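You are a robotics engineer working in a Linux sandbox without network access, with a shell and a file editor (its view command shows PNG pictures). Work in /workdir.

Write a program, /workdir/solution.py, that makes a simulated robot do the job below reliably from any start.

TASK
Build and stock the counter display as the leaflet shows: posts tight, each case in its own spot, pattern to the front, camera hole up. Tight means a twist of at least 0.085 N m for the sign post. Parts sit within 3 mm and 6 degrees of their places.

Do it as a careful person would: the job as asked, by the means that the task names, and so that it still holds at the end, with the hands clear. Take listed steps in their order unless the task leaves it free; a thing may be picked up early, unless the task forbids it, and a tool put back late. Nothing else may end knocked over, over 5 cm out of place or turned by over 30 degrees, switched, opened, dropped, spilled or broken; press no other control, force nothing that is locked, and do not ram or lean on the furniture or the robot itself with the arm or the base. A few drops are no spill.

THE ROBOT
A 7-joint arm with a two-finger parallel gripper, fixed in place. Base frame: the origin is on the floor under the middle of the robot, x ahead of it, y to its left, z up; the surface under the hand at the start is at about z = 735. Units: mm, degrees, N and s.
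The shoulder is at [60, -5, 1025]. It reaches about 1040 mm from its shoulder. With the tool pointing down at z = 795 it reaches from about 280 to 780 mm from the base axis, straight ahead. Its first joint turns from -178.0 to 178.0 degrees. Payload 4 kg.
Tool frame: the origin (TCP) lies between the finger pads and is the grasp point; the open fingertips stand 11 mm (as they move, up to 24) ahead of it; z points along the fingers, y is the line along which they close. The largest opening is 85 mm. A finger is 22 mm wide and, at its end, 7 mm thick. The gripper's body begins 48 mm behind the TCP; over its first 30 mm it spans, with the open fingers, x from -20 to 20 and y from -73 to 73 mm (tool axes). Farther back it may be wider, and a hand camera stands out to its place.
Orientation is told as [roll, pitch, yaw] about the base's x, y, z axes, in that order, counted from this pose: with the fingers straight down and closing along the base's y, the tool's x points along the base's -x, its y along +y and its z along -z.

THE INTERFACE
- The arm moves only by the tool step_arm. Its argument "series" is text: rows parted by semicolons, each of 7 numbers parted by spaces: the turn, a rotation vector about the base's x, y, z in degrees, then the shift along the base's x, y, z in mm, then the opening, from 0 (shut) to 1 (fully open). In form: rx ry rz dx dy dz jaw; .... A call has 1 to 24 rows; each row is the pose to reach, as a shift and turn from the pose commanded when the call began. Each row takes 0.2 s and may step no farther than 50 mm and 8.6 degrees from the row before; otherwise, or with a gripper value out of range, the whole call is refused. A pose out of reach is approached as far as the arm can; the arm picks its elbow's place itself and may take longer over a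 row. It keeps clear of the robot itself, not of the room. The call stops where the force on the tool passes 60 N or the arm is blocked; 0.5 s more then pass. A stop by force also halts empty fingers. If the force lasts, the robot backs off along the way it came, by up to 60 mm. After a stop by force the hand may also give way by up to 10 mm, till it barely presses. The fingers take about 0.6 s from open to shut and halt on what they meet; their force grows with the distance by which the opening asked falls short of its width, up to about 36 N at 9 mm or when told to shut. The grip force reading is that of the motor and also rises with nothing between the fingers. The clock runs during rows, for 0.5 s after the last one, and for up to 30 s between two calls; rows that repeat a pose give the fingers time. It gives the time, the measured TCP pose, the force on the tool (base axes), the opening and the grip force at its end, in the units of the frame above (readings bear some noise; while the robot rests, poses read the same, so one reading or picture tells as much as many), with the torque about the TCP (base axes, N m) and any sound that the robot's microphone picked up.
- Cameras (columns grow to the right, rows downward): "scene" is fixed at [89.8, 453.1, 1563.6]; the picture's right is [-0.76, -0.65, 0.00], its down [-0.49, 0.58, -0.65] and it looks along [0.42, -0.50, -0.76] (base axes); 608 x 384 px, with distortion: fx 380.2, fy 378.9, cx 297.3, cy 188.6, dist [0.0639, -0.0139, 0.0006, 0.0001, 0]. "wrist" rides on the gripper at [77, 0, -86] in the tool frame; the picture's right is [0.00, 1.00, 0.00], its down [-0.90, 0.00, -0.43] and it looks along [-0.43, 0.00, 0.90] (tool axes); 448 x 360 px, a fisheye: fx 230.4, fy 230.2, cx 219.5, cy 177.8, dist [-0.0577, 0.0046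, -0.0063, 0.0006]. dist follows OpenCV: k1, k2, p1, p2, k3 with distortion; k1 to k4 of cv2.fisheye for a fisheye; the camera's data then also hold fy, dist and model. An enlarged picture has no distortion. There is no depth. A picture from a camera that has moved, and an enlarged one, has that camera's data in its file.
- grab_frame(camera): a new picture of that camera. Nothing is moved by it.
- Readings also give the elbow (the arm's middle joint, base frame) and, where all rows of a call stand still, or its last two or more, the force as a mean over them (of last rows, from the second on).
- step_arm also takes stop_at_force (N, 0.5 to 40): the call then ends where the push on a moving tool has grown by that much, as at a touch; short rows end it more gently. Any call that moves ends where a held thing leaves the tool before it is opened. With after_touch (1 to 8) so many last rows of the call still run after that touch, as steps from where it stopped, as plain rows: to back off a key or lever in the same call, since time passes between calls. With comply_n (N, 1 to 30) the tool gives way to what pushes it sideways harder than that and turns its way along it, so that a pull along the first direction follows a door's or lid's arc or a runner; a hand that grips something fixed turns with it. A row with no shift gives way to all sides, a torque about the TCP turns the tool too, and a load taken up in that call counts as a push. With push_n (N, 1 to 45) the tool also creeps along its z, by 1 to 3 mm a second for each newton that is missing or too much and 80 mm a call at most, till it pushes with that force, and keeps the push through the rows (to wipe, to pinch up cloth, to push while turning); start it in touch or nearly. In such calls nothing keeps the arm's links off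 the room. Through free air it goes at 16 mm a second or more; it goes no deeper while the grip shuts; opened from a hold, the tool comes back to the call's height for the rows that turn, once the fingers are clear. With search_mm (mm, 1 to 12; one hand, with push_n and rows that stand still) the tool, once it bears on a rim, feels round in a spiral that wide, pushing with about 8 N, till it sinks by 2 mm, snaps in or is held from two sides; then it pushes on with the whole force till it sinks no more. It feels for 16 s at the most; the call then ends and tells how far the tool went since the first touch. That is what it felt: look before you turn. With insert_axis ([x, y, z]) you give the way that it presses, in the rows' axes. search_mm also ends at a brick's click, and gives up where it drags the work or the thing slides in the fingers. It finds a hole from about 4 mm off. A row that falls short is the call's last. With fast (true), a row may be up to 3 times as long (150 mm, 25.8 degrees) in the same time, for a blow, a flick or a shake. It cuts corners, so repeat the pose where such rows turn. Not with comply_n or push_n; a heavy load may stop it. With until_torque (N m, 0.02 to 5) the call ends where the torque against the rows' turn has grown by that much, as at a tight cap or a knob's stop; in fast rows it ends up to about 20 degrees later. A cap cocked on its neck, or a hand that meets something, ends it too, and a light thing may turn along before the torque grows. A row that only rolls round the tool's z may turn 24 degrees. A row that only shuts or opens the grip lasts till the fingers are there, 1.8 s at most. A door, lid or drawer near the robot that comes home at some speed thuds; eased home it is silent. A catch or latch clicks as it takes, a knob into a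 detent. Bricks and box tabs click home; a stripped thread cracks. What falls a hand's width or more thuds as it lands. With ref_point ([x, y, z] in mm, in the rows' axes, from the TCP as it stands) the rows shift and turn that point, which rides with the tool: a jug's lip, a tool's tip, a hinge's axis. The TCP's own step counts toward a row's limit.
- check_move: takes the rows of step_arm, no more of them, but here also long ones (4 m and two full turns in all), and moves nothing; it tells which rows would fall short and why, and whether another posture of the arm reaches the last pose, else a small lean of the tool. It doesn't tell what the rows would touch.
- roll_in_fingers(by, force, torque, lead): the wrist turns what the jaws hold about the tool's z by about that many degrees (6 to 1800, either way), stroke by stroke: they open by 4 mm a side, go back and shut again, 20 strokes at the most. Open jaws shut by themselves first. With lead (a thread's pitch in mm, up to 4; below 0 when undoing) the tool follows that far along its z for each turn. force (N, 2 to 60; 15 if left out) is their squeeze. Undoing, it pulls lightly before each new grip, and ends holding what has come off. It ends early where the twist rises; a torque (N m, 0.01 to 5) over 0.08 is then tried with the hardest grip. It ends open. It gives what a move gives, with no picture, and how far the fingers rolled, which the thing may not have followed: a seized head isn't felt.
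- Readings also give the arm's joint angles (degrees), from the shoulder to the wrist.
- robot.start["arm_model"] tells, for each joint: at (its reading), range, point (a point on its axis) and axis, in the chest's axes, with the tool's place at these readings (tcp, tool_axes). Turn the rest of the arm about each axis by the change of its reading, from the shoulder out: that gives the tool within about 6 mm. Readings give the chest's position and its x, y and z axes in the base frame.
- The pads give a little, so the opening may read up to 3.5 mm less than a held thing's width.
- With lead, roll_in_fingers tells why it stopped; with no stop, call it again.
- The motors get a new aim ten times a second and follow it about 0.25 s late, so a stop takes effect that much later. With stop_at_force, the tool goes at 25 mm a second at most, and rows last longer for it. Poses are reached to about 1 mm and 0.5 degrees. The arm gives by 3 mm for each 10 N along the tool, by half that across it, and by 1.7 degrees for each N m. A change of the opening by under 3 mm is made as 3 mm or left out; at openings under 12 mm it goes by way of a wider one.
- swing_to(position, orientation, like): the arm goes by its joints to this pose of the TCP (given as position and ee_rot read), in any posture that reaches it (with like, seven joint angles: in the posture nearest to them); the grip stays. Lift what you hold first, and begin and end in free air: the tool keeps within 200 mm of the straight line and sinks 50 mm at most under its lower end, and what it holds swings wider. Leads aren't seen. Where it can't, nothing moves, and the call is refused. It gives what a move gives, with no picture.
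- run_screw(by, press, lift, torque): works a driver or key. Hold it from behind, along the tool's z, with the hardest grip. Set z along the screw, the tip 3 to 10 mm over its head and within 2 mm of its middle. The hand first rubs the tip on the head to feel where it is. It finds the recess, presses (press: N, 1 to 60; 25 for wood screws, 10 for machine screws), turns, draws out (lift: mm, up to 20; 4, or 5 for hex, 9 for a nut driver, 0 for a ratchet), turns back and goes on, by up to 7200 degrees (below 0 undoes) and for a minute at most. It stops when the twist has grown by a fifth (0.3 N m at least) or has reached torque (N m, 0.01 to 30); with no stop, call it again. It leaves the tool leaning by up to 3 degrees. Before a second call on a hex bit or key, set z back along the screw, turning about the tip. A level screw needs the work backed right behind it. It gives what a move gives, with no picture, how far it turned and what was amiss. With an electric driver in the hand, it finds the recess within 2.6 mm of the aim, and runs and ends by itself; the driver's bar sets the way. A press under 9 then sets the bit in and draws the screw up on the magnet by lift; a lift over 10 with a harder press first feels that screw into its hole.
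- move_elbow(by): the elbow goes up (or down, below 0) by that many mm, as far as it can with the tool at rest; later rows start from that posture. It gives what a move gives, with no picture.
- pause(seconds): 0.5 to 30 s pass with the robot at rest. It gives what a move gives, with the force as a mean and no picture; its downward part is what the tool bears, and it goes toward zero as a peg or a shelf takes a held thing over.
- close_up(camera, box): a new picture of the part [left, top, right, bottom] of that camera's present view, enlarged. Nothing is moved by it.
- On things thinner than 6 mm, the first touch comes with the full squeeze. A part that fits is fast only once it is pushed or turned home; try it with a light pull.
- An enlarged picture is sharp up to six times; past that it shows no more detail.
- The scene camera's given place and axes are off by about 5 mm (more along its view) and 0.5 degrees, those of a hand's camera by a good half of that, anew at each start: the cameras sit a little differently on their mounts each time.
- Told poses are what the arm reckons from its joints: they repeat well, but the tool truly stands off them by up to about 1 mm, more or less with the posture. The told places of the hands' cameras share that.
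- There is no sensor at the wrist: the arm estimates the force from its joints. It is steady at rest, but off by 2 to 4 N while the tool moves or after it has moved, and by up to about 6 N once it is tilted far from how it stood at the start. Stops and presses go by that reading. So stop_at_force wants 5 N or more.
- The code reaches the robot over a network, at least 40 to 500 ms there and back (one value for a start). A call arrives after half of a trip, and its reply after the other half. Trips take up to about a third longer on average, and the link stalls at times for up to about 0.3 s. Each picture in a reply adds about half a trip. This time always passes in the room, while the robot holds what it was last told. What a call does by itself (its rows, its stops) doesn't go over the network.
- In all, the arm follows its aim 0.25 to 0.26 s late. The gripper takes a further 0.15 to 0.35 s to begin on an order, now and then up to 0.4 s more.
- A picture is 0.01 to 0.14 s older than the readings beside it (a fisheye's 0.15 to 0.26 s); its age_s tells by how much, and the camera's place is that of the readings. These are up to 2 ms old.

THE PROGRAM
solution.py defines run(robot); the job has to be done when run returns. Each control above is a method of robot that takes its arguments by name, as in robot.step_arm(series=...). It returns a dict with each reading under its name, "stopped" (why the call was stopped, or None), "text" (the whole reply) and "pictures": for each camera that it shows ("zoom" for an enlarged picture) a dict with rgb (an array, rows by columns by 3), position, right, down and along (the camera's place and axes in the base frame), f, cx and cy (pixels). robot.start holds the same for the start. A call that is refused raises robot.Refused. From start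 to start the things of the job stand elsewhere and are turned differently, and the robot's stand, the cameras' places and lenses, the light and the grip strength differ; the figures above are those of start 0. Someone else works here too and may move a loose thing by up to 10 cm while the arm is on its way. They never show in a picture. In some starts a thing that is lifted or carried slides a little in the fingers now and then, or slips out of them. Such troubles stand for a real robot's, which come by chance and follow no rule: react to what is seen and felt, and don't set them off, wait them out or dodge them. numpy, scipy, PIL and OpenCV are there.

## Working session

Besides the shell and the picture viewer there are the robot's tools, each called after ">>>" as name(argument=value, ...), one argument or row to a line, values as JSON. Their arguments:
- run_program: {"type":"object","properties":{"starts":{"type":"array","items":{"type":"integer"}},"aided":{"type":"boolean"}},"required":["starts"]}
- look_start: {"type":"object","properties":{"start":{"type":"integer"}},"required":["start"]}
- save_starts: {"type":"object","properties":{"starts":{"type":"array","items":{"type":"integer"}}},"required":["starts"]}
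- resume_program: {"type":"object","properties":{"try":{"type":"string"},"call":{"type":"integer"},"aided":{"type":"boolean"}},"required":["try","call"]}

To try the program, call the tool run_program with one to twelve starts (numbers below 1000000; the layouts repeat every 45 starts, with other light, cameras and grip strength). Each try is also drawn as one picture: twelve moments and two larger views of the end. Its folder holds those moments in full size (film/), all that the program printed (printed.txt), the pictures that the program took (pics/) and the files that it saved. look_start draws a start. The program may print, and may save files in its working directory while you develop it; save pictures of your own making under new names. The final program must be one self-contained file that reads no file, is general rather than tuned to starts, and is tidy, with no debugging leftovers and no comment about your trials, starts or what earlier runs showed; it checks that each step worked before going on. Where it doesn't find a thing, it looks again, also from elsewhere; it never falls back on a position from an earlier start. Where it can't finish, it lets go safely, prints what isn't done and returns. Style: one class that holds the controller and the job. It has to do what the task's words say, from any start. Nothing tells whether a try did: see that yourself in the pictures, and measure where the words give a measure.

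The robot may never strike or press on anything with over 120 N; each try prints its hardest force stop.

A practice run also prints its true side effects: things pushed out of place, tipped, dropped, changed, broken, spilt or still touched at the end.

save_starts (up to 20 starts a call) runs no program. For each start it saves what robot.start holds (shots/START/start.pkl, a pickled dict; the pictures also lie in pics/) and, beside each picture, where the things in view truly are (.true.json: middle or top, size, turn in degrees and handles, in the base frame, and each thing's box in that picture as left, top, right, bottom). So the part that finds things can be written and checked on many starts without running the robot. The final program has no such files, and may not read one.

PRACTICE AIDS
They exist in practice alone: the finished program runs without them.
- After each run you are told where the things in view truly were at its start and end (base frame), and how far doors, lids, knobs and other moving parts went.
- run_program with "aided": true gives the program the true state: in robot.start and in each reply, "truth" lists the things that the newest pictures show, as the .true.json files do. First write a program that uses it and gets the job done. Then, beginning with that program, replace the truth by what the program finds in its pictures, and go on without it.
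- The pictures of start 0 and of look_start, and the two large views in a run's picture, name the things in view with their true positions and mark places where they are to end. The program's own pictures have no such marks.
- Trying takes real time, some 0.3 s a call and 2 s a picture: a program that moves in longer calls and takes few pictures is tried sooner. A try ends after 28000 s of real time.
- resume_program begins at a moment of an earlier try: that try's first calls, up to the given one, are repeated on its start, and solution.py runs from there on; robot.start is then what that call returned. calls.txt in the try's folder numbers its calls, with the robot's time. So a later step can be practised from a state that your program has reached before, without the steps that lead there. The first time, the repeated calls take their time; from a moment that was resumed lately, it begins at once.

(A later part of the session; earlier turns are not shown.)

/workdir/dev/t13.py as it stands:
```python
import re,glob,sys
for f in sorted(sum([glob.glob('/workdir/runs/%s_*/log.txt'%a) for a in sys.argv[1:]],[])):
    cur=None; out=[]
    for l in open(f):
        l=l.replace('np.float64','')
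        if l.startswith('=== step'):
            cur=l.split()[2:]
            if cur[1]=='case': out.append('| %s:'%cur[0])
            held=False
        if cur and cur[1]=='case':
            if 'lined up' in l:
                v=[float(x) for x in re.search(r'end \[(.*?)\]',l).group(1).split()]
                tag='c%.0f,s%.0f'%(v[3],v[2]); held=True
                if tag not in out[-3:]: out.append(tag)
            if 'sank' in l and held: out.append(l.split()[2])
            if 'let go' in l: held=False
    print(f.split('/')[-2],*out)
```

>>> run_program(
  starts=[0,6,9,13,1,10,12,14],
)

```text
start 0: the program ran to its end; ended at 1902 s after 859 calls; force stops 0; side effects: none; picture: runs/033_start0/film.png
truly, at the start (base frame, mm): display plinth middle [475.0, -95.0, 756.0], turned -90.0 degrees; white riser middle [285.0, -403.0, 774.0], turned -167.0 degrees; white riser middle [270.0, -295.0, 774.0], turned -40.0 degrees; display shelf middle [320.0, -95.0, 749.0], turned -90.0 degrees; header sign middle [485.0, -450.0, 782.0], turned 0.0 degrees; yellow price card middle [410.0, -335.0, 770.0], turned -90.0 degrees; red offer card middle [460.0, -335.0, 770.0], turned -90.0 degrees; purple case holder middle [305.0, 145.0, 754.0], turned -90.0 degrees; teal wave phone case middle [453.0, 280.0, 822.0], turned -90.0 degrees; purple case holder middle [355.0, 145.0, 754.0], turned -90.0 degrees; orange dotted phone case middle [303.0, 280.0, 822.0], turned -90.0 degrees; purple case holder middle [405.0, 145.0, 754.0], turned -90.0 degrees; yellow star phone case middle [503.0, 280.0, 822.0], turned -90.0 degrees; purple case holder middle [466.0, 127.0, 754.0], turned 95.0 degrees; white heart phone case middle [353.0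, 280.0, 822.0], turned -90.0 degrees; purple case holder middle [707.0, -73.0, 748.0], turned 80.0 degrees
truly, at the end (base frame, mm): display plinth middle [478.0, -94.0, 756.0], turned -89.0 degrees; white riser middle [509.0, -243.0, 792.0], turned 91.0 degrees; white riser middle [503.0, 57.0, 792.0], turned 91.0 degrees; display shelf middle [506.0, -93.0, 827.0], turned 91.0 degrees; header sign middle [550.0, -92.0, 1019.0], turned 91.0 degrees; yellow price card middle [408.0, -20.0, 772.0], turned -89.0 degrees; red offer card middle [410.0, -169.0, 772.0], turned -89.0 degrees; purple case holder middle [450.0, -194.0, 772.0], turned -89.0 degrees; teal wave phone case middle [504.0, 7.0, 912.0], turned -89.0 degrees; purple case holder middle [448.0, -95.0, 772.0], turned -89.0 degrees; orange dotted phone case middle [505.0, -93.0, 912.0], turned -89.0 degrees; purple case holder middle [446.0, 6.0, 772.0], turned -89.0 degrees; yellow star phone case middle [509.0, -194.0, 912.0], turned -89.0 degrees; purple case holder middle [504.0, 7.0, 842.0], turned -89.0 degrees; white heart phone case middle [446.0, 6.0, 842.0], turned -89.0 degrees; purple case holder middle [506.0, -93.0, 842.0], turned 91.0 degrees
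4 shelf [176] caught 6 shelf: the fingers met something
4 shelf shelf: the part is not where it was left
4 shelf [193] found [  65. -132.  -18.] up [0. 0. 1.]
8 holder [365] slid [-0.3  0.1 -8.3 -0.   0.  -0. ]
12 case [504] caught 14
13 case [548] caught 10 [564] caught 10 [570] slid [-3.4 -0.5 -2.1  0.2  1.2  0.4]
14 case [620] caught 14
16 case [695] slid [-0.3 -0.3 -5.   0.1 -0.6  0.7]
not done: [] calls 859

start 6: the program ran to its end; ended at 2112 s after 874 calls; force stops 0; side effects: none; picture: runs/033_start6/film.png
truly, at the start (base frame, mm): display plinth middle [471.0, 358.0, 756.0], turned -45.0 degrees; white riser middle [614.0, -3.0, 774.0], turned 142.0 degrees; white riser middle [543.0, 57.0, 774.0], turned -10.0 degrees; display shelf middle [362.0, 248.0, 749.0], turned -45.0 degrees; header sign middle [730.0, 115.0, 782.0], turned 45.0 degrees; yellow price card middle [595.0, 142.0, 770.0], turned -45.0 degrees; red offer card middle [631.0, 178.0, 770.0], turned -45.0 degrees; purple case holder middle [181.0, 406.0, 754.0], turned -45.0 degrees; teal wave phone case middle [189.0, 606.0, 822.0], turned -45.0 degrees; purple case holder middle [216.0, 441.0, 754.0], turned -45.0 degrees; orange dotted phone case middle [83.0, 499.0, 822.0], turned -45.0 degrees; purple case holder middle [251.0, 477.0, 754.0], turned -45.0 degrees; yellow star phone case middle [224.0, 641.0, 822.0], turned -45.0 degrees; purple case holder middle [286.0, 512.0, 754.0], turned -45.0 degrees; white heart phone case middle [118.0, 535.0, 822.0], turned -45.0 degrees; purple case holder middle [584.0, 460.0, 752.0], turned -140.0 degrees
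truly, at the end (base frame, mm): display plinth middle [471.0, 358.0, 756.0], turned -45.0 degrees; white riser middle [597.0, 272.0, 792.0], turned 135.0 degrees; white riser middle [384.0, 483.0, 792.0], turned 135.0 degrees; display shelf middle [491.0, 377.0, 827.0], turned 135.0 degrees; header sign middle [521.0, 409.0, 1019.0], turned 135.0 degrees; yellow price card middle [370.0, 362.0, 772.0], turned -45.0 degrees; red offer card middle [476.0, 256.0, 772.0], turned -45.0 degrees; purple case holder middle [521.0, 267.0, 772.0], turned 135.0 degrees; teal wave phone case middle [420.0, 448.0, 912.0], turned -45.0 degrees; purple case holder middle [450.0, 336.0, 772.0], turned 135.0 degrees; orange dotted phone case middle [491.0, 377.0, 912.0], turned -45.0 degrees; purple case holder middle [378.0, 407.0, 772.0], turned -45.0 degrees; yellow star phone case middle [561.0, 307.0, 912.0], turned -45.0 degrees; purple case holder middle [561.0, 307.0, 842.0], turned -45.0 degrees; white heart phone case middle [379.0, 407.0, 842.0], turned -45.0 degrees; purple case holder middle [491.0, 377.0, 842.0], turned 135.0 degrees
1 post [88] caught 11
12 case [462] slid [ 0.3  0.3 -3.2 -0.3 -0.6 -1. ]
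13 case [507] caught 13 [521] caught 7 [538] caught 10
16 case [660] slid [-1.9 -0.4 -4.2 -0.3  0.   0.4] [671] caught 3
not done: [] calls 874

start 9: the program ran to its end; ended at 1757 s after 818 calls; force stops 0; side effects: none; picture: runs/033_start9/film.png
truly, at the start (base frame, mm): display plinth middle [483.0, 45.0, 756.0], turned -90.0 degrees; white riser middle [278.0, -253.0, 774.0], turned 179.0 degrees; white riser middle [325.0, -273.0, 774.0], turned 96.0 degrees; display shelf middle [328.0, 46.0, 749.0], turned -90.0 degrees; header sign middle [490.0, -310.0, 782.0], turned 0.0 degrees; yellow price card middle [416.0, -194.0, 770.0], turned -90.0 degrees; red offer card middle [466.0, -195.0, 770.0], turned -90.0 degrees; purple case holder middle [314.0, 286.0, 754.0], turned -90.0 degrees; teal wave phone case middle [463.0, 420.0, 822.0], turned -90.0 degrees; purple case holder middle [364.0, 286.0, 754.0], turned -90.0 degrees; orange dotted phone case middle [313.0, 421.0, 822.0], turned -90.0 degrees; purple case holder middle [414.0, 286.0, 754.0], turned -90.0 degrees; yellow star phone case middle [513.0, 420.0, 822.0], turned -90.0 degrees; purple case holder middle [464.0, 285.0, 754.0], turned -90.0 degrees; white heart phone case middle [363.0, 421.0, 822.0], turned -90.0 degrees; purple case holder middle [514.0, 285.0, 754.0], turned -90.0 degrees
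truly, at the end (base frame, mm): display plinth middle [489.0, 44.0, 756.0], turned -91.0 degrees; white riser middle [520.0, 194.0, 792.0], turned 88.0 degrees; white riser middle [513.0, -106.0, 792.0], turned 89.0 degrees; display shelf middle [517.0, 44.0, 827.0], turned 89.0 degrees; header sign middle [560.0, 43.0, 1019.0], turned 89.0 degrees; yellow price card middle [422.0, 121.0, 772.0], turned -91.0 degrees; red offer card middle [419.0, -30.0, 772.0], turned -92.0 degrees; purple case holder middle [517.0, 44.0, 842.0], turned -91.0 degrees; teal wave phone case middle [519.0, 144.0, 912.0], turned -91.0 degrees; purple case holder middle [514.0, -56.0, 842.0], turned -91.0 degrees; orange dotted phone case middle [516.0, 44.0, 912.0], turned -91.0 degrees; purple case holder middle [456.0, -55.0, 772.0], turned -91.0 degrees; yellow star phone case middle [514.0, -56.0, 912.0], turned -91.0 degrees; purple case holder middle [459.0, 45.0, 772.0], turned 89.0 degrees; white heart phone case middle [461.0, 144.0, 842.0], turned -91.0 degrees; purple case holder middle [461.0, 145.0, 772.0], turned 88.0 degrees
6 holder [250] caught 12 holder: the fingers met something
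12 case [480] caught 13
16 case [645] slid [-2.9 -0.6 -4.5 -0.3 -0.3  0.9]
not done: [] calls 818

start 13: the program ran to its end; ended at 2337 s after 946 calls; force stops 0; side effects: none; picture: runs/033_start13/film.png
truly, at the start (base frame, mm): display plinth middle [475.0, -95.0, 756.0], turned -90.0 degrees; white riser middle [280.0, -332.0, 774.0], turned -3.0 degrees; white riser middle [340.0, -478.0, 774.0], turned -24.0 degrees; display shelf middle [320.0, -95.0, 749.0], turned -90.0 degrees; header sign middle [485.0, -450.0, 782.0], turned 0.0 degrees; yellow price card middle [410.0, -335.0, 770.0], turned -90.0 degrees; red offer card middle [460.0, -335.0, 770.0], turned -90.0 degrees; purple case holder middle [305.0, 145.0, 754.0], turned -90.0 degrees; teal wave phone case middle [453.0, 280.0, 822.0], turned -90.0 degrees; purple case holder middle [355.0, 145.0, 754.0], turned -90.0 degrees; orange dotted phone case middle [303.0, 280.0, 822.0], turned -90.0 degrees; purple case holder middle [405.0, 145.0, 754.0], turned -90.0 degrees; yellow star phone case middle [503.0, 280.0, 822.0], turned -90.0 degrees; purple case holder middle [455.0, 145.0, 754.0], turned -90.0 degrees; white heart phone case middle [353.0, 280.0, 822.0], turned -90.0 degrees; purple case holder middle [634.0, -61.0, 748.0], turned -112.0 degrees
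truly, at the end (base frame, mm): display plinth middle [478.0, -94.0, 756.0], turned -89.0 degrees; white riser middle [508.0, -244.0, 792.0], turned -89.0 degrees; display shelf middle [507.0, -94.0, 827.0], turned 91.0 degrees; header sign middle [550.0, -93.0, 1019.0], turned 91.0 degrees; yellow price card middle [409.0, -20.0, 772.0], turned -89.0 degrees; red offer card middle [411.0, -170.0, 772.0], turned -89.0 degrees; purple case holder middle [447.0, 6.0, 772.0], turned 91.0 degrees; teal wave phone case middle [506.0, 6.0, 912.0], turned -89.0 degrees; purple case holder middle [508.0, -194.0, 842.0], turned -89.0 degrees; orange dotted phone case middle [507.0, -95.0, 912.0], turned -89.0 degrees; purple case holder middle [450.0, -194.0, 772.0], turned 90.0 degrees; yellow star phone case middle [508.0, -194.0, 912.0], turned -89.0 degrees; purple case holder middle [449.0, -94.0, 772.0], turned 91.0 degrees; white heart phone case middle [447.0, 5.0, 842.0], turned -89.0 degrees; purple case holder middle [506.0, 6.0, 842.0], turned -89.0 degrees; blue flower phone case middle [448.0, -94.0, 842.0], turned -89.0 degrees
9 holder [356] LEFT holder: the part slipped out
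9 holder [365] found [-210. -137.   -6.] up [-0.01  1.    0.02]
9 holder [389] cost 236 parks [415] cost 166 parks
11 sign [528] slid [-0.2  0.2 -3.7 -0.   0.   0.1]
13 case [606] caught 12 [621] caught 9 [639] caught 11
15 case [723] slid [ 0.1  0.2 -4.1  0.   0.6 -0.6]
16 case [760] slid [-1.1 -0.2 -4.2 -0.2 -0.   0.6]
not done: [] calls 946

start 1: the program ran to its end; ended at 5791 s after 2289 calls; force stops 0; side effects: none; picture: runs/033_start1/film.png
truly, at the start (base frame, mm): display plinth middle [371.0, 379.0, 756.0], turned -45.0 degrees; white riser middle [510.0, 52.0, 774.0], turned -52.0 degrees; white riser middle [397.0, 69.0, 774.0], turned 0.0 degrees; display shelf middle [260.0, 270.0, 749.0], turned -45.0 degrees; header sign middle [627.0, 133.0, 782.0], turned 45.0 degrees; yellow price card middle [493.0, 162.0, 770.0], turned -45.0 degrees; red offer card middle [529.0, 197.0, 770.0], turned -45.0 degrees; purple case holder middle [90.0, 425.0, 754.0], turned 125.0 degrees; teal wave phone case middle [92.0, 630.0, 822.0], turned -45.0 degrees; purple case holder middle [117.0, 465.0, 754.0], turned -45.0 degrees; orange dotted phone case middle [-15.0, 525.0, 822.0], turned -45.0 degrees; purple case holder middle [153.0, 501.0, 754.0], turned -45.0 degrees; yellow star phone case middle [128.0, 665.0, 822.0], turned -45.0 degrees; purple case holder middle [188.0, 536.0, 754.0], turned -45.0 degrees; white heart phone case middle [21.0, 560.0, 822.0], turned -45.0 degrees; purple case holder middle [224.0, 571.0, 754.0], turned -45.0 degrees
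truly, at the end (base frame, mm): display plinth middle [391.0, 372.0, 756.0], turned -48.0 degrees; white riser middle [512.0, 279.0, 792.0], turned -48.0 degrees; white riser middle [311.0, 502.0, 792.0], turned 132.0 degrees; display shelf middle [411.0, 391.0, 827.0], turned 132.0 degrees; header sign middle [627.0, 133.0, 782.0], turned 45.0 degrees; yellow price card middle [290.0, 383.0, 772.0], turned -48.0 degrees; red offer card middle [529.0, 200.0, 775.0], turned -47.0 degrees; purple case holder middle [288.0, 278.0, 754.0], turned -48.0 degrees; teal wave phone case middle [344.0, 465.0, 912.0], turned -48.0 degrees; purple case holder middle [368.0, 352.0, 772.0], turned 132.0 degrees; orange dotted phone case middle [411.0, 392.0, 912.0], turned -48.0 degrees; purple case holder middle [411.0, 391.0, 842.0], turned -48.0 degrees; yellow star phone case middle [478.0, 317.0, 912.0], turned -48.0 degrees; purple case holder middle [320.0, 443.0, 771.0], turned -43.0 degrees; white heart phone case middle [21.0, 560.0, 822.0], turned -45.0 degrees; purple case holder middle [478.0, 317.0, 842.0], turned 132.0 degrees
3] cost 165 parks [956] cost 165 parks [978] cost 165 parks [999] cost 165 parks [1023] cost 165 parks holder: the part could not be taken
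8 holder [1047] cost 165 parks [1070] cost 165 parks [1090] cost 165 parks [1111] cost 165 parks [1132] cost 165 parks [1157] cost 165 parks [1181] cost 165 parks [1203] cost 165 parks holder: the part could not be taken
8 holder [1231] cost 165 parks [1253] cost 165 parks [1275] cost 165 parks [1297] cost 165 parks [1323] cost 165 parks [1345] cost 165 parks [1366] cost 165 parks [1389] cost 165 parks holder: the part could not be taken
8 holder [1414] cost 165 parks [1440] cost 165 parks [1463] cost 165 parks [1487] cost 165 parks [1507] cost 165 parks [1527] cost 165 parks [1552] cost 165 parks [1575] cost 165 parks holder: the part could not be taken
8 holder [1601] cost 165 parks [1622] cost 165 parks [1645] cost 165 parks [1666] cost 165 parks [1687] cost 165 parks [1707] cost 165 parks [1731] cost 165 parks [1758] cost 165 parks holder: the part could not be taken
10 holder holder: the part cannot be gripped where it lies
10 holder [1824] found [-99. -17.  12.] up [ 0.01 -1.   -0.02]
10 holder holder: the part cannot be gripped where it lies
10 holder [1847] found [-100.    9.   12.] up [-0.   -1.    0.03]
10 holder holder: the part cannot be gripped where it lies
10 holder [1870] found [-101.    8.   11.] up [0.01 1.   0.06]
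10 holder holder: the part cannot be gripped where it lies
10 holder [1893] found [-100.    8.   11.] up [0.01 1.   0.08]
10 holder holder: the part cannot be gripped where it lies
10 holder [1916] found [-101.    8.   11.] up [0.01 1.   0.07]
10 holder holder: the part cannot be gripped where it lies
10 holder [1939] found [-101.    9.   13.] up [-0.    1.   -0.06]
10 holder holder: the part cannot be gripped where it lies
12 case [1978] slid [ 1.   0.2 -2.8 -0.2 -0.1 -1. ]
13 case [2023] caught 15 [2037] caught 15 [2050] caught 15
14 case [2096] caught 15
16 case [2136] slid [-1.4 -0.3 -3.8  0.2 -0.   0.5] [2144] caught 4
19 card card: there is no free route
19 card card: there is no free route
19 card card: there is no free route
19 card card: there is no free route
19 card card: there is no free route
19 card card: there is no free route
19 card card: there is no free route
18 card [2233] caught 16 [2240] caught 7 [2243] caught 8 [2246] caught 17 [2251] caught 17 [2254] caught 7 [2257] caught 7 [2260] caught 17 [2264] caught 17 [2266] LEFT
not done: [1, 8, 10, 11, 15, 17, 19] calls 2289

start 10: the program ran to its end; ended at 3113 s after 1491 calls; force stops 0; side effects: none; picture: runs/033_start10/film.png
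truly, at the start (base frame, mm): display plinth middle [474.0, 339.0, 756.0], turned -45.0 degrees; white riser middle [600.0, 16.0, 774.0], turned 8.0 degrees; white riser middle [559.0, 81.0, 774.0], turned 8.0 degrees; display shelf middle [364.0, 230.0, 749.0], turned -45.0 degrees; header sign middle [732.0, 95.0, 782.0], turned 45.0 degrees; yellow price card middle [598.0, 124.0, 770.0], turned -45.0 degrees; red offer card middle [633.0, 159.0, 770.0], turned -45.0 degrees; purple case holder middle [184.0, 389.0, 754.0], turned -45.0 degrees; teal wave phone case middle [193.0, 589.0, 822.0], turned -45.0 degrees; purple case holder middle [219.0, 424.0, 754.0], turned -45.0 degrees; orange dotted phone case middle [87.0, 483.0, 822.0], turned -45.0 degrees; purple case holder middle [255.0, 460.0, 754.0], turned -45.0 degrees; yellow star phone case middle [228.0, 624.0, 822.0], turned -45.0 degrees; purple case holder middle [284.0, 520.0, 754.0], turned -81.0 degrees; white heart phone case middle [122.0, 518.0, 822.0], turned -45.0 degrees; purple case holder middle [588.0, 509.0, 748.0], turned 37.0 degrees
truly, at the end (base frame, mm): display plinth middle [474.0, 340.0, 756.0], turned -45.0 degrees; white riser middle [600.0, 254.0, 792.0], turned -45.0 degrees; white riser middle [387.0, 466.0, 792.0], turned 135.0 degrees; display shelf middle [494.0, 360.0, 827.0], turned 135.0 degrees; header sign middle [525.0, 391.0, 1019.0], turned 135.0 degrees; yellow price card middle [373.0, 345.0, 772.0], turned -45.0 degrees; red offer card middle [479.0, 239.0, 772.0], turned -45.0 degrees; purple case holder middle [524.0, 249.0, 772.0], turned 135.0 degrees; teal wave phone case middle [423.0, 430.0, 912.0], turned -45.0 degrees; purple case holder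 middle [441.0, 311.0, 775.0], turned -43.0 degrees; orange dotted phone case middle [494.0, 359.0, 912.0], turned -45.0 degrees; purple case holder middle [382.0, 390.0, 772.0], turned -45.0 degrees; yellow star phone case middle [566.0, 290.0, 912.0], turned -45.0 degrees; purple case holder middle [565.0, 289.0, 842.0], turned -45.0 degrees; white heart phone case middle [382.0, 389.0, 842.0], turned -45.0 degrees; purple case holder middle [494.0, 360.0, 842.0], turned -45.0 degrees
2 riser [127] caught 11 [131] slid [  0.8   0.  -10.3  -0.1  -0.   -0. ]
3 riser [168] slid [-0.2  0.  -5.1  0.1 -0.  -0. ]
9 holder [367] LEFT holder: the part slipped out
9 holder [376] found [-240. -106.   -6.] up [-0.    1.   -0.01]
9 holder [400] cost 232 parks [421] caught 4 [430] cost 206 parks [447] caught 8 [452] caught 8 [455] caught 8 [460] caught 8 [467] caught 8 [470] caught 8 [473] caught 8 [476] caught 8 [481] caught 8 [486] caught 8 holder: the part could not be set down
9 holder [500] caught 10 [507] slid [-0.7  3.6 -9.7 -0.7  6.2  0.2] [510] caught 4 [523] caught 3 [558] caught 3 [568] caught 4 [578] caught 4 [599] caught 4 holder: the part did not go in
9 holder [610] caught 3 [630] caught 3 [640] caught 3 [651] caught 3 [662] caught 4 [673] caught 3 [683] caught 4 [693] caught 3 holder: the part did not go in
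9 holder [725] caught 4 [748] caught 3 [758] caught 3 [771] caught 4 [781] caught 3 [794] caught 4 [804] caught 4 [817] caught 4 holder: the part did not go in
9 holder [829] caught 4 [840] caught 5 [851] caught 4 [862] caught 5 [872] caught 5 [883] caught 5 [895] caught 4 [905] caught 4 [918] caught 4 [930] caught 4 holder: the part did not go in
9 holder [941] caught 4 [952] caught 5 [962] caught 4 [975] caught 4 [986] caught 4 [996] caught 5 [1007] caught 4 [1019] caught 5 [1030] caught 4 [1040] caught 5 holder: the part did not go in
10 holder [1043] caught 381
13 case [1178] caught 10 [1191] caught 11 [1206] caught 12
14 case [1269] caught 16 [1285] caught 15 [1300] caught 14
not done: [9, 16] calls 1491

start 12: the program ran to its end; ended at 1853 s after 821 calls; force stops 0; side effects: none; picture: runs/033_start12/film.png
truly, at the start (base frame, mm): display plinth middle [332.0, 410.0, 756.0], turned -45.0 degrees; white riser middle [268.0, 172.0, 774.0], turned -150.0 degrees; white riser middle [451.0, 35.0, 774.0], turned 73.0 degrees; display shelf middle [223.0, 301.0, 749.0], turned -45.0 degrees; header sign middle [590.0, 166.0, 782.0], turned 45.0 degrees; yellow price card middle [456.0, 194.0, 770.0], turned -45.0 degrees; red offer card middle [491.0, 230.0, 770.0], turned -45.0 degrees; purple case holder middle [42.0, 460.0, 754.0], turned -45.0 degrees; teal wave phone case middle [51.0, 660.0, 822.0], turned -45.0 degrees; purple case holder middle [78.0, 495.0, 754.0], turned -45.0 degrees; orange dotted phone case middle [-55.0, 553.0, 822.0], turned -45.0 degrees; purple case holder middle [113.0, 530.0, 754.0], turned -45.0 degrees; yellow star phone case middle [87.0, 695.0, 822.0], turned -45.0 degrees; purple case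 holder middle [148.0, 566.0, 754.0], turned -45.0 degrees; white heart phone case middle [-19.0, 589.0, 822.0], turned -45.0 degrees; purple case holder middle [192.0, 644.0, 754.0], turned -171.0 degrees
truly, at the end (base frame, mm): display plinth middle [333.0, 411.0, 756.0], turned -45.0 degrees; white riser middle [247.0, 537.0, 792.0], turned 135.0 degrees; display shelf middle [353.0, 431.0, 827.0], turned 135.0 degrees; header sign middle [384.0, 462.0, 1019.0], turned 135.0 degrees; yellow price card middle [231.0, 415.0, 772.0], turned -45.0 degrees; red offer card middle [338.0, 310.0, 772.0], turned -45.0 degrees; purple case holder middle [241.0, 461.0, 772.0], turned -45.0 degrees; teal wave phone case middle [283.0, 503.0, 912.0], turned -45.0 degrees; purple case holder middle [424.0, 360.0, 842.0], turned -44.0 degrees; orange dotted phone case middle [354.0, 431.0, 912.0], turned -46.0 degrees; purple case holder middle [383.0, 319.0, 772.0], turned -45.0 degrees; yellow star phone case middle [424.0, 361.0, 912.0], turned -44.0 degrees; purple case holder middle [312.0, 390.0, 772.0], turned 135.0 degrees; white heart phone case middle [241.0, 460.0, 842.0], turned -45.0 degrees; purple case holder middle [283.0, 502.0, 842.0], turned -45.0 degrees; blue flower phone case middle [312.0, 390.0, 842.0], turned -45.0 degrees
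10 holder holder: the fingers did not close on the part
12 case [478] slid [ 3.1  0.3 -3.8 -0.1  0.9 -1.1]
16 case [634] slid [-2.1  0.3 -5.3 -0.5 -0.5  0.7]
not done: [] calls 821

start 14: the program ran to its end; ended at 2200 s after 1158 calls; force stops 0; side effects: none; picture: runs/033_start14/film.png
truly, at the start (base frame, mm): display plinth middle [480.0, 279.0, 756.0], turned -45.0 degrees; white riser middle [583.0, -59.0, 774.0], turned 154.0 degrees; white riser middle [524.0, -36.0, 774.0], turned 110.0 degrees; display shelf middle [370.0, 170.0, 749.0], turned -45.0 degrees; header sign middle [738.0, 35.0, 782.0], turned 45.0 degrees; yellow price card middle [604.0, 63.0, 770.0], turned -45.0 degrees; red offer card middle [639.0, 99.0, 770.0], turned -45.0 degrees; purple case holder middle [197.0, 334.0, 754.0], turned 131.0 degrees; teal wave phone case middle [200.0, 529.0, 822.0], turned -45.0 degrees; purple case holder middle [226.0, 365.0, 754.0], turned -45.0 degrees; orange dotted phone case middle [94.0, 423.0, 822.0], turned -45.0 degrees; purple case holder middle [261.0, 400.0, 754.0], turned -45.0 degrees; yellow star phone case middle [235.0, 564.0, 822.0], turned -45.0 degrees; purple case holder middle [297.0, 435.0, 754.0], turned -45.0 degrees; white heart phone case middle [129.0, 459.0, 822.0], turned -45.0 degrees; purple case holder middle [574.0, 463.0, 748.0], turned 161.0 degrees
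truly, at the end (base frame, mm): display plinth middle [482.0, 282.0, 756.0], turned -44.0 degrees; white riser middle [609.0, 198.0, 792.0], turned -44.0 degrees; display shelf middle [501.0, 302.0, 827.0], turned 136.0 degrees; header sign middle [531.0, 334.0, 1019.0], turned 136.0 degrees; yellow price card middle [380.0, 286.0, 772.0], turned 136.0 degrees; red offer card middle [487.0, 180.0, 772.0], turned -44.0 degrees; purple case holder middle [461.0, 260.0, 772.0], turned 136.0 degrees; teal wave phone case middle [429.0, 371.0, 912.0], turned -44.0 degrees; purple case holder middle [532.0, 191.0, 772.0], turned 136.0 degrees; orange dotted phone case middle [500.0, 302.0, 912.0], turned -45.0 degrees; purple case holder middle [573.0, 232.0, 842.0], turned -44.0 degrees; yellow star phone case middle [572.0, 232.0, 912.0], turned -44.0 degrees; purple case holder middle [388.0, 330.0, 772.0], turned -44.0 degrees; white heart phone case middle [389.0, 330.0, 842.0], turned -44.0 degrees; purple case holder middle [429.0, 371.0, 842.0], turned 136.0 degrees; blue flower phone case middle [461.0, 260.0, 842.0], turned -44.0 degrees
0 post [53] caught 12
1 post [97] caught 12 [107] caught 12 [118] caught 12 [129] caught 12
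7 holder holder: the fingers did not close on the part
8 holder [392] slid [-2.5 -0.  -2.3  0.  -0.   0.1] [400] caught 6 [411] caught 6 [418] slid [ 3.9 -0.   0.7 -0.2 -3.  -0.2]
10 holder [485] slid [-0.  -0.2 -3.4 -0.  -0.   0.2]
13 case [592] caught 10 [607] caught 12 [622] caught 11 [636] caught 9 [649] caught 11 [664] caught 12 [677] caught 14 [691] caught 9 [706] caught 11 [721] caught 4 case: the part did not go in
13 case [737] caught 12 [753] caught 8 [767] caught 12 [784] caught 7 [799] caught 12
14 case [850] slid [-1.2 -0.3 -1.   0.6  3.3  1.3]
16 case [930] slid [-2.4 -0.3 -3.7  0.2  0.   1.2]
18 card [1006] LEFT card: the part slipped out
18 card [1016] found [239. -71. -11.] up [ 0.   -0.01  1.  ]
18 card [1055] slid [ 0.1  1.2 -6.8 -0.1  0.   0. ] [1064] caught 9
not done: [] calls 1158
```

```bash
cd /workdir/dev; head -c 2500 ../runs/033_start1/printed.txt; echo; python t13.py 033 | head -90
```

```text
1 post [82] slid [ 1.7  0.1 -4.5 -1.8 -0.5  0. ] [88] slid [ 1.3  0.1 -4.4  0.3 -0.6 -0. ] [91] slid [  1.2  -0.2 -16.6   0.6  -1.4   0. ] [101] caught 15 post: the plinth was not seen
1 post [118] caught 11 [129] caught 11 [143] caught 19 [153] caught 11 [163] caught 12 [177] caught 18 [191] caught 18 [202] caught 17 [213] caught 17 [224] caught 18 post: the part did not go in
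1 post [236] caught 16 [240] slid [ 2.1  0.  -7.5 -0.2 -0.8  0. ] [243] slid [-3.4 -0.  -5.2  0.1  0.6  0. ] post: the post did not get tight
1 post [270] found [83. 52. 17.] up [ 1.    0.01 -0.07]
1 post post: the part cannot be gripped where it lies
1 post [283] found [  88. -200.    6.] up [ 1.   -0.06  0.01]
1 post post: the part cannot be gripped where it lies
1 post [304] found [82. 58. 30.] up [ 0.02 -1.   -0.06]
1 post post: the part cannot be gripped where it lies
1 post [325] found [85. 52. 13.] up [ 1.   -0.   -0.02]
1 post post: the part cannot be gripped where it lies
5 holder [451] caught 7 [465] caught 7 [476] caught 7 [488] caught 7
7 holder [559] caught 7 [570] caught 7 [580] caught 7 [591] caught 7
8 holder [629] LEFT holder: the part slipped out
8 holder [637] found [-99. -17.  12.] up [-0.    1.   -0.01]
8 holder [655] cost 173 parks [680] cost 165 parks [704] cost 165 parks [730] cost 165 parks [755] cost 165 parks [781] cost 165 parks [802] cost 165 parks [825] cost 165 parks holder: the part could not be taken
8 holder [855] cost 165 parks [879] cost 165 parks [905] cost 165 parks [933] cost 165 parks [956] cost 165 parks [978] cost 165 parks [999] cost 165 parks [1023] cost 165 parks holder: the part could not be taken
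8 holder [1047] cost 165 parks [1070] cost 165 parks [1090] cost 165 parks [1111] cost 165 parks [1132] cost 165 parks [1157] cost 165 parks [1181] cost 165 parks [1203] cost 165 parks holder: the part could not be taken
8 holder [1231] cost 165 parks [1253] cost 165 parks [1275] cost 165 parks [1297] cost 165 parks [1323] cost 165 parks [1345] cost 165 parks [1366] cost 165 parks [1389] cost 165 parks holder: the part could not be taken
8 holder [1414] cost 165 parks [1440] cost 165 parks [1463] cost 165 parks [1487] cost 165 parks [1507] cost 165 parks [1527] cost 165 parks [1552] cost 165 parks [1575] cost 165 parks holder: the part could not be taken
8 holder [1601] cost 165 parks [1622] cost 165 parks [1645] cost 165 parks [1666] cost 165 parks [1687] cost 165 parks [1707] cost 165 parks [1731] cost 165 parks [1758] cost 165 parks holder: 
033_start0 | 12: c0,s3 14.5 0.2 | 13: c6,s8 10.3 9.7 -0.6 | 14: c0,s3 14.0 0.2 | 15: c0,s3 0.8 | 16: c6,s4 0.7 | 17: c0,s3 0.2 | 17: | 16: | 15: | 14: | 13: | 12:
033_start1 | 12: c0,s3 -0.7 | 13: 14.7 c0,s3 14.9 15.1 -0.1 | 14: c0,s3 15.4 0.6 | 16: c6,s4 4.3 0.8 | 16: | 14: | 13: | 12:
033_start10 | 12: c0,s3 0.5 | 13: c6,s8 10.1 10.6 12.3 c6,s8 -0.4 | 14: c0,s3 15.5 14.9 13.9 c0,s3 -0.1 | 15: 1.4 | 17: c0,s3 -0.0 | 17: | 15: | 14: | 13: | 12:
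033_start12 | 12: c0,s3 -0.2 | 13: c6,s8 0.3 | 14: c0,s3 0.2 | 15: c6,s4 0.9 | 16: c6,s8 0.9 | 17: c0,s3 0.4 | 17: | 16: | 15: | 14: | 13: | 12:
033_start13 | 12: c0,s3 0.1 | 13: c6,s8 11.7 8.9 11.2 c6,s8 0.3 | 14: c0,s3 0.3 | 15: 1.0 | 16: c6,s4 0.6 | 17: c0,s3 0.4 | 17: | 16: | 15: | 14: | 13: | 12:
033_start14 | 12: c0,s3 1.8 | 13: c6,s8 10.1 11.6 11.2 c6,s8 8.8 11.4 11.6 c6,s8 14.1 8.8 11.4 c6,s8 4.1 | 13: 11.6 c6,s8 8.0 11.9 7.3 c6,s8 11.8 -0.2 | 14: c0,s3 0.3 | 15: 0.4 | 16: c6,s4 0.8 | 17: c0,s3 0.2 | 17: | 16: | 15: | 14: | 13: | 12: | 17: | 16: | 15: | 14: | 13: | 12:
033_start6 | 12: c0,s3 0.3 | 13: c6,s4 13.5 c6,s8 7.2 9.9 0.7 | 14: c0,s3 -0.1 | 15: 1.0 | 16: c6,s4 3.1 | 17: c0,s3 0.3 | 17: | 16: | 15: | 14: | 13: | 12:
033_start9 | 12: c0,s3 13.5 -0.1 | 13: c6,s8 0.4 | 14: c0,s3 -0.3 | 15: 0.6 | 16: c6,s4 0.4 | 17: c0,s3 0.0 | 17: | 16: | 15: | 14: | 13: | 12:
```

```bash
cd /workdir/dev; cat t13.py off.py
```

```text
import re,glob,sys
for f in sorted(sum([glob.glob('/workdir/runs/%s_*/log.txt'%a) for a in sys.argv[1:]],[])):
    cur=None; out=[]
    for l in open(f):
        l=l.replace('np.float64','')
        if l.startswith('=== step'):
            cur=l.split()[2:]
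            if cur[1]=='case': out.append('| %s:'%cur[0])
            held=False
        if cur and cur[1]=='case':
            if 'lined up' in l:
                v=[float(x) for x in re.search(r'end \[(.*?)\]',l).group(1).split()]
                tag='c%.0f,s%.0f'%(v[3],v[2]); held=True
                if tag not in out[-3:]: out.append(tag)
            if 'sank' in l and held: out.append(l.split()[2])
            if 'let go' in l: held=False
    print(f.split('/')[-2],*out)
import sys, json, glob, pickle, os
sys.path.insert(0, '/workdir/dev')
import lib
from lib import *
import builtins
print = builtins.print
lib.print = builtins.print
class NoRobot:
    n = 0
def load(path):
    b = Dev.restore(NoRobot(), path); b.draw = False
    return b
def pic(path):
    d = json.load(open(path.replace('.png', '.json')))
    d['rgb'] = cv2.imread(path)[:, :, ::-1]
    return d
def view_of(b, path, width=85.0, wide=None):
    d = pic(path)
    v = b.as_view(d)
    if wide: tool = b.as_view(pic(wide)).told @ inv(b.mount)
    else: tool = v.told @ inv(b.mount)
    v.tool = tool
    v.hand = moved(tool, hand_boxes(width))
    return v
def draw(b, v, members, change=np.eye(4), scale=2):
    im = cv2.resize(np.clip(v.image, 0, 255).astype(np.uint8)[:, :, ::-1], None, fx=scale, fy=scale, interpolation=cv2.INTER_CUBIC)
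    P, T, _, _ = b.outline(v, members, change)
    off, _, trust, gates = nearest_edges(v, P, T, 0.5, None)
    for u, ok in zip(project(v, P), (trust > 0) & (np.abs(off) < 0.8 * gates)):
        cv2.circle(im, tuple(int(round(((a + .5) * scale - .5) * 16)) for a in u), 14, (0, 255, 0) if ok else (0, 0, 255), -1, cv2.LINE_AA, 4)
    return im
def pic_of(run, call):
    d = '/workdir/runs/' + run
    looks = [int(l.split()[0]) for l in open(d + '/calls.txt') if 'close_up' in l or 'grab_frame' in l]
    files = sorted((f for f in glob.glob(d + '/pics/*.png') if not os.path.basename(f).startswith('000')), key=lambda f: int(os.path.basename(f).split('_')[0]))
    return files[looks.index(call)]
def quiet():
    lib.print = lambda *a, **k: None
def load_fit(path):
    """-> builder, views, members, record"""
    d = pickle.load(open(path, 'rb')); run = path.split('/')[-3]
    b = DisplayBuilder.__new__(DisplayBuilder); b.keep_out = d['keep_out']
    members = [b.new_part(p['kind'], p['colour'], p['pose']) for p in d['members']]
    b.parts = [b.new_part(p['kind'], p['colour'], p['pose']) for p in d['parts']] + members
    views = []
    for v in d['views']:
        v = SimpleNamespace(**v, maps={})
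        v.image = cv2.GaussianBlur(np.asarray(cv2.imread(pic_of(run, v.call))[:, :, ::-1], np.float32), (0, 0), 0.7); views.append(v)
    return b, views, members, d
def last_state(run, upto=1e9):
    fs = [f for f in glob.glob(f'/workdir/runs/{run}/st/*.pkl') if int(os.path.basename(f)[:-4]) <= upto]
    return load(max(fs, key=lambda f: int(os.path.basename(f)[:-4])))
```

```bash
cd /workdir/dev; python t13.py 027 028 029 030 032 | cut -c1-200 | tail -45; diff -u ../tmp/src_032/c_vision.py src/c_vision.py; diff -u ../tmp/src_032/f_3act.py src/f_3act.py | head -150
```

```text
027_start2
027_start3
028_start1
028_start2 | 12: c0,s3 0.0 | 13: c6,s8 1.3 | 14: c0,s3 0.0 | 15: 1.0 | 16: c6,s4 2.4 | 17:
028_start3 | 12: c0,s3 14.6 12.9 0.4 | 13: c6,s8 0.5 | 14: c0,s3 0.0 | 15: 0.3 | 16: c6,s4 3.2 | 17: c0,s3 -0.2
028_start4 | 12: c0,s3 1.1 | 13: c6,s8 0.3 | 14: c0,s3 0.4 | 15: 1.3 | 16: c6,s4 2.4 | 17: c0,s3 0.5
029_start11 | 12: c0,s3 0.1 | 13: c6,s8 -0.1 | 14: c0,s3 -0.9 | 15: 0.8 | 16: c6,s4 0.5 | 17: c0,s3 -0.2
029_start15 | 12: c0,s3 16.4 -0.0 | 13: c6,s8 10.2 12.0 11.6
029_start2 | 12: c0,s3 -0.3 | 13: 0.3 | 14:
029_start5 | 12: c0,s3 11.1 -0.2 | 13: c6,s8 0.4 | 14: c0,s3 -0.6 | 15: 1.2 | 16: c6,s4 0.1 | 17: c0,s3 -0.7
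029_start6 | 12: c0,s3 0.2 | 13: -0.4 | 14: c0,s3 13.0 -0.1 | 15: c0,s3 0.2 | 16: c6,s4 0.5 | 17: c0,s3 0.1
029_start7 | 12: c0,s3 0.6 | 13: c6,s8 -0.0 | 14: c0,s3 -0.5 | 15: c2,s4 0.3 | 16: c6,s4 0.1 | 17: c0,s3 -0.6
029_start8 | 12: c0,s3 0.0 | 13: c6,s8 0.8 | 14: c0,s3 -0.2 | 15: 0.7 | 16: c6,s4 0.3 | 17: c0,s3 -0.1
029_start9 | 12: c0,s3 -0.0 | 13: c6,s8 9.8 7.2 | 14: c0,s3 10.8 -0.6 | 15: c0,s3 0.9 | 16: c6,s4 17.0 c6,s8 14.1 14.7 14.0 c6,s8 14.1 13.7 14.1 c6,s4 17.8 c6,s8 13.7 c6,s4 17.6 17.8 18.2 c6,s8 14.6 c
030_start1
030_start10
030_start12
030_start6
032_start0 | 12: c0,s3 14.9 15.3 18.2 c0,s3 14.9 8.7 0.1 | 13: c6,s8 0.7 | 14: c0,s3 14.6 0.4 | 15: c0,s3 -0.7 | 15: | 14: | 13: | 12: | 12: | 14: | 13: | 13: | 14: | 13: | 16: | 16: c6,s4 3.2 | 17: |
032_start13 | 12: c0,s3 14.7 12.1 0.7 | 13: c6,s8 6.4 11.4 9.4 c6,s8 11.2 11.2 11.7 c6,s8 0.9 | 14: c0,s3 16.1 0.7 | 15: c0,s3 0.7 | 16: c6,s4 0.7 | 17: c0,s3 -0.0 | 17: | 16: | 15: | 14: | 13: | 12: 
032_start15 | 12: c0,s3 2.6 | 13: c6,s8 10.5 7.1 11.2 c6,s8 0.2 | 14: c0,s3 0.4 | 15: 0.7 | 16: c6,s4 1.2 | 17: c0,s3 0.4 | 17: | 16: | 15: | 14: | 13: | 12:
032_start2 | 12: c0,s3 15.2 0.9 | 13: c6,s8 1.0 | 14: c0,s3 0.2 | 15: 0.8 | 16: c6,s4 0.9 | 17: c0,s3 0.3 | 17: | 16: | 15: | 14: | 13: | 12:
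032_start3 | 12: c0,s3 0.2 | 13: c6,s8 6.7 0.7 | 14: c0,s3 12.0 12.9 15.0 c0,s3 -0.2 | 15: 0.6 | 16: c6,s4 0.9 | 17: c0,s3 0.8 | 17: | 16: | 15: | 14: | 13: | 12:
032_start4 | 12: c0,s3 13.9 0.1 | 13: c6,s8 -0.2 | 14: c0,s3 0.9 | 15: 0.4 | 16: c6,s4 0.8 | 17: c0,s3 -0.0 | 17: | 16: | 15: | 14: | 13: | 12:
032_start6 | 12: c0,s3 14.6 0.5 | 12: | 12: | 12: | 12: | 12: | 12: | 12: | 12: | 12: | 12: c5,s4 6.0 5.7 9.0 c5,s4 9.8 5.5 8.9 c5,s4 8.6 9.2 | 12: c5,s4 9.0 8.5 8.9 c5,s4 9.1 8.9 9.0 c4,s4 6.5 8.5 8.
032_start9 | 12: c0,s3 0.4 | 13: c6,s8 0.0 | 13: | 13: | 14: c0,s3 0.2 | 14: | 14: | 15: c0,s3 0.3 | 16: c6,s4 3.7 3.0 | 17: c0,s3 0.5 | 17: | 16: | 15: | 14: | 13: | 12: | 13: | 14: | 16: | 17: | 15:
--- ../tmp/src_032/f_3act.py	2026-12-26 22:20:50.475395153 +0000
+++ src/f_3act.py	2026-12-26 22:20:50.503717912 +0000
@@ -46,11 +46,18 @@
                 self.travel(sides[np.argmin(sides[:, 2, 3] + 100 * self.posture(sides)[1])])
                 views.append(self.close_up_of(part))
             self.travel(above)
+            count = len(self.parts)
             if not self.look_round(part):
+                if part is step.part and len(self.parts) < count:
+                    self.parts.append(part)
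+                    part.lost = True
+                    raise RuntimeError('the part is not where it was left')
                 continue
             step.part = part
-            least = FAIR_FIT - 0.03 * (TRIES - step.tries)
-            if not self.measure(part, [self.close_up_of(part), *views], SPREADS[part.kind], least=least):
+            views.insert(0, self.close_up_of(part))
+            if part.pose[2, 2] < 0.9:
+                self.refit(part, views, end_for_end(part.shape, [part.pose]), FALLEN_ROUNDS[1:])
+            if not self.measure(part, views, SPREADS[part.kind], least=FAIR_FIT - 0.03 * (TRIES - step.tries)):
                 part.lost = True
                 raise RuntimeError('the part was not seen from close by')
             self.settle(part)
@@ -79,16 +86,18 @@
         self.source, self.misses = part.pose, []
         miss = inv(self.tool) @ part.pose @ plan.hold
         self.grip = pose(miss[:3, 3] * (1, 0, 1), turn_of(miss) * (0, 1, 0)) @ inv(plan.hold)
-        self.move(raised(self.tool, 30), 3.0)
+        self.move(raised(self.tool, 26 + rule.sag), 3.0)
 
     def park(self, place):
         """Sets the held part down away from its seat."""
-        tool = place @ inv(self.grip)
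-        self.travel(raised(tool, 35))
-        self.trim(raised(tool, 22))
-        self.sink(raised(tool, -1), 1.5, 5)
-        self.let_go()
-        self.withdraw()
+        self.travel(raised(place @ inv(self.grip), 26 + HANDLING[self.held.kind].sag))
+        for nudge in NUDGES:
+            tool = place @ pose((*nudge, 0)) @ inv(self.grip)
+            self.trim(raised(tool, 22))
+            if self.sink(raised(tool, -1), 1.5, 6) < 7:
+                self.let_go()
+                return self.withdraw()
+        raise RuntimeError('the part could not be set down')
 
     def find_grip(self, views):
         """Finds how the part sits in the fingers. The farther it seems to have slid, the better it has to fit."""
@@ -119,7 +128,7 @@
         part.pose = self.tool @ self.grip
         corners = apply(part.pose, part.shape.corners)
         views = [self.close_view(np.vstack([corners, apply(self.seat(step), ring(35, 0))]))]
-        if rule.dip or rule.aside:
+        if rule.aside:
             feet = corners[part.shape.corners[:, 2] < 1]
             views.append(self.close_view(feet[np.argsort(apply(inv(self.tool), feet)[:, 0])[-2:]]))
         for view in earlier:
@@ -128,8 +137,10 @@
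         self.find_grip([*views, *earlier])
         self.look_at_display([self.wide_view(), views[0]])
         for on in step.on:
-            if on.kind != 'post':
-                self.measure(on.part, views, (0.5, 0.5, 0.01, 0.01, 0.01, 0.5), search=False)
+            seen = on.kind == 'post' or self.measure(on.part, views, (0.5, 0.5, 0.01, 0.01, 0.01, 0.5), search=False)
+            if on.kind == 'holder' and not seen and not self.measure(on.part, views, SEATED):
+                on.part.lost = True
+                raise RuntimeError('the holder was not seen')
         return views
 
     def look_at_display(self, views):
@@ -154,11 +165,11 @@
         rule, views = HANDLING[step.kind], []
         for _ in range(4):
             placing = self.best_placing(step, self.held, inv(self.grip), self.width)[1]
-            waiting = pose((0, -rule.aside, 16)) @ placing.enter
+            waiting = pose((0, -rule.aside, 12 + rule.sag)) @ placing.enter
             self.travel(self.seat(step) @ waiting @ inv(self.grip))
             views = self.look_at_hand(step)
             if self.astray(self.seat(step) @ waiting) < 7:
-                if rule.aside:
+                if step.kind == 'sign':
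                     self.look_at_posts([on.part for on in step.on])
                 return placing, views
         raise RuntimeError('the part would not line up')
@@ -223,21 +234,29 @@
         feet = part.shape.corners[part.shape.corners[:, 2] < 1]
         for turn in HANDLING[step.kind].turns:
             turned = part.pose @ pose(turn=turn * UP)
-            off = apply(inv(seat) @ turned, feet) - feet
-            if np.abs(off[:, :2]).max() < 3.8 and off[:, 2].max() < (6.0 if step.kind == 'post' else 3.5):
-                part.pose, part.carrier = seat if step.kind == 'post' else turned, self.plinth
+            off = np.abs(apply(inv(seat) @ turned, feet) - feet)
+            if off.max() < 7.0 and (off[:, 2].max() < 3.8 or step.kind == 'post'):
+                part.pose, part.carrier = turned if off.max() < 3.8 and step.kind != 'post' else seat, self.plinth
                 return True
         return False
 
     def inspect(self, step):
-        """Looks whether a step's part sits in its seat."""
-        part = step.part
+        """Looks whether a step's part sits in its seat: from where the hand is, and if in doubt from other sides."""
+        part, used, views = step.part, [], []
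+        tipping = SPREADS[part.kind][3] if part.kind in ('case', 'card') else 0.0
+        spreads = np.add(SEATED, (0, 0, 0, tipping, 0, 0)), np.maximum(SPREADS[part.kind], (2, 2, 5, 0, 0, 0))
+        part.lost = True
         self.look_at_display([self.wide_view()])
-        seated = (1, 1, 0.4, SPREADS[part.kind][3] if part.kind in ('case', 'card') else 0.05, 0.05, 0.7)
-        seen = self.measure(part, [self.close_up_of(part)], seated, np.multiply(SPREADS[part.kind], 1.5), least=FAIR_FIT)
-        part.lost = not (seen and self.sits(step))
-        if part.lost:
-            raise RuntimeError('the part does not sit right')
+        for repeat in range(3):
+            if repeat:
+                part.pose = self.seat(step)
+                self.travel(self.vantage(apply(part.pose, part.shape.face[2] * UP), 220, used, subject=part))
+            used.append(self.tool)
+            views = [self.close_up_of(part), *views[:1]]
+            if self.measure(part, views, *spreads) and self.sits(step):
+                part.lost = False
+                return
+        raise RuntimeError('the part does not sit right')
 
     def straighten(self, step):
         """A case tips forward in its holder. Rocking it back sets its foot to the front wall, and it stays upright."""
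```

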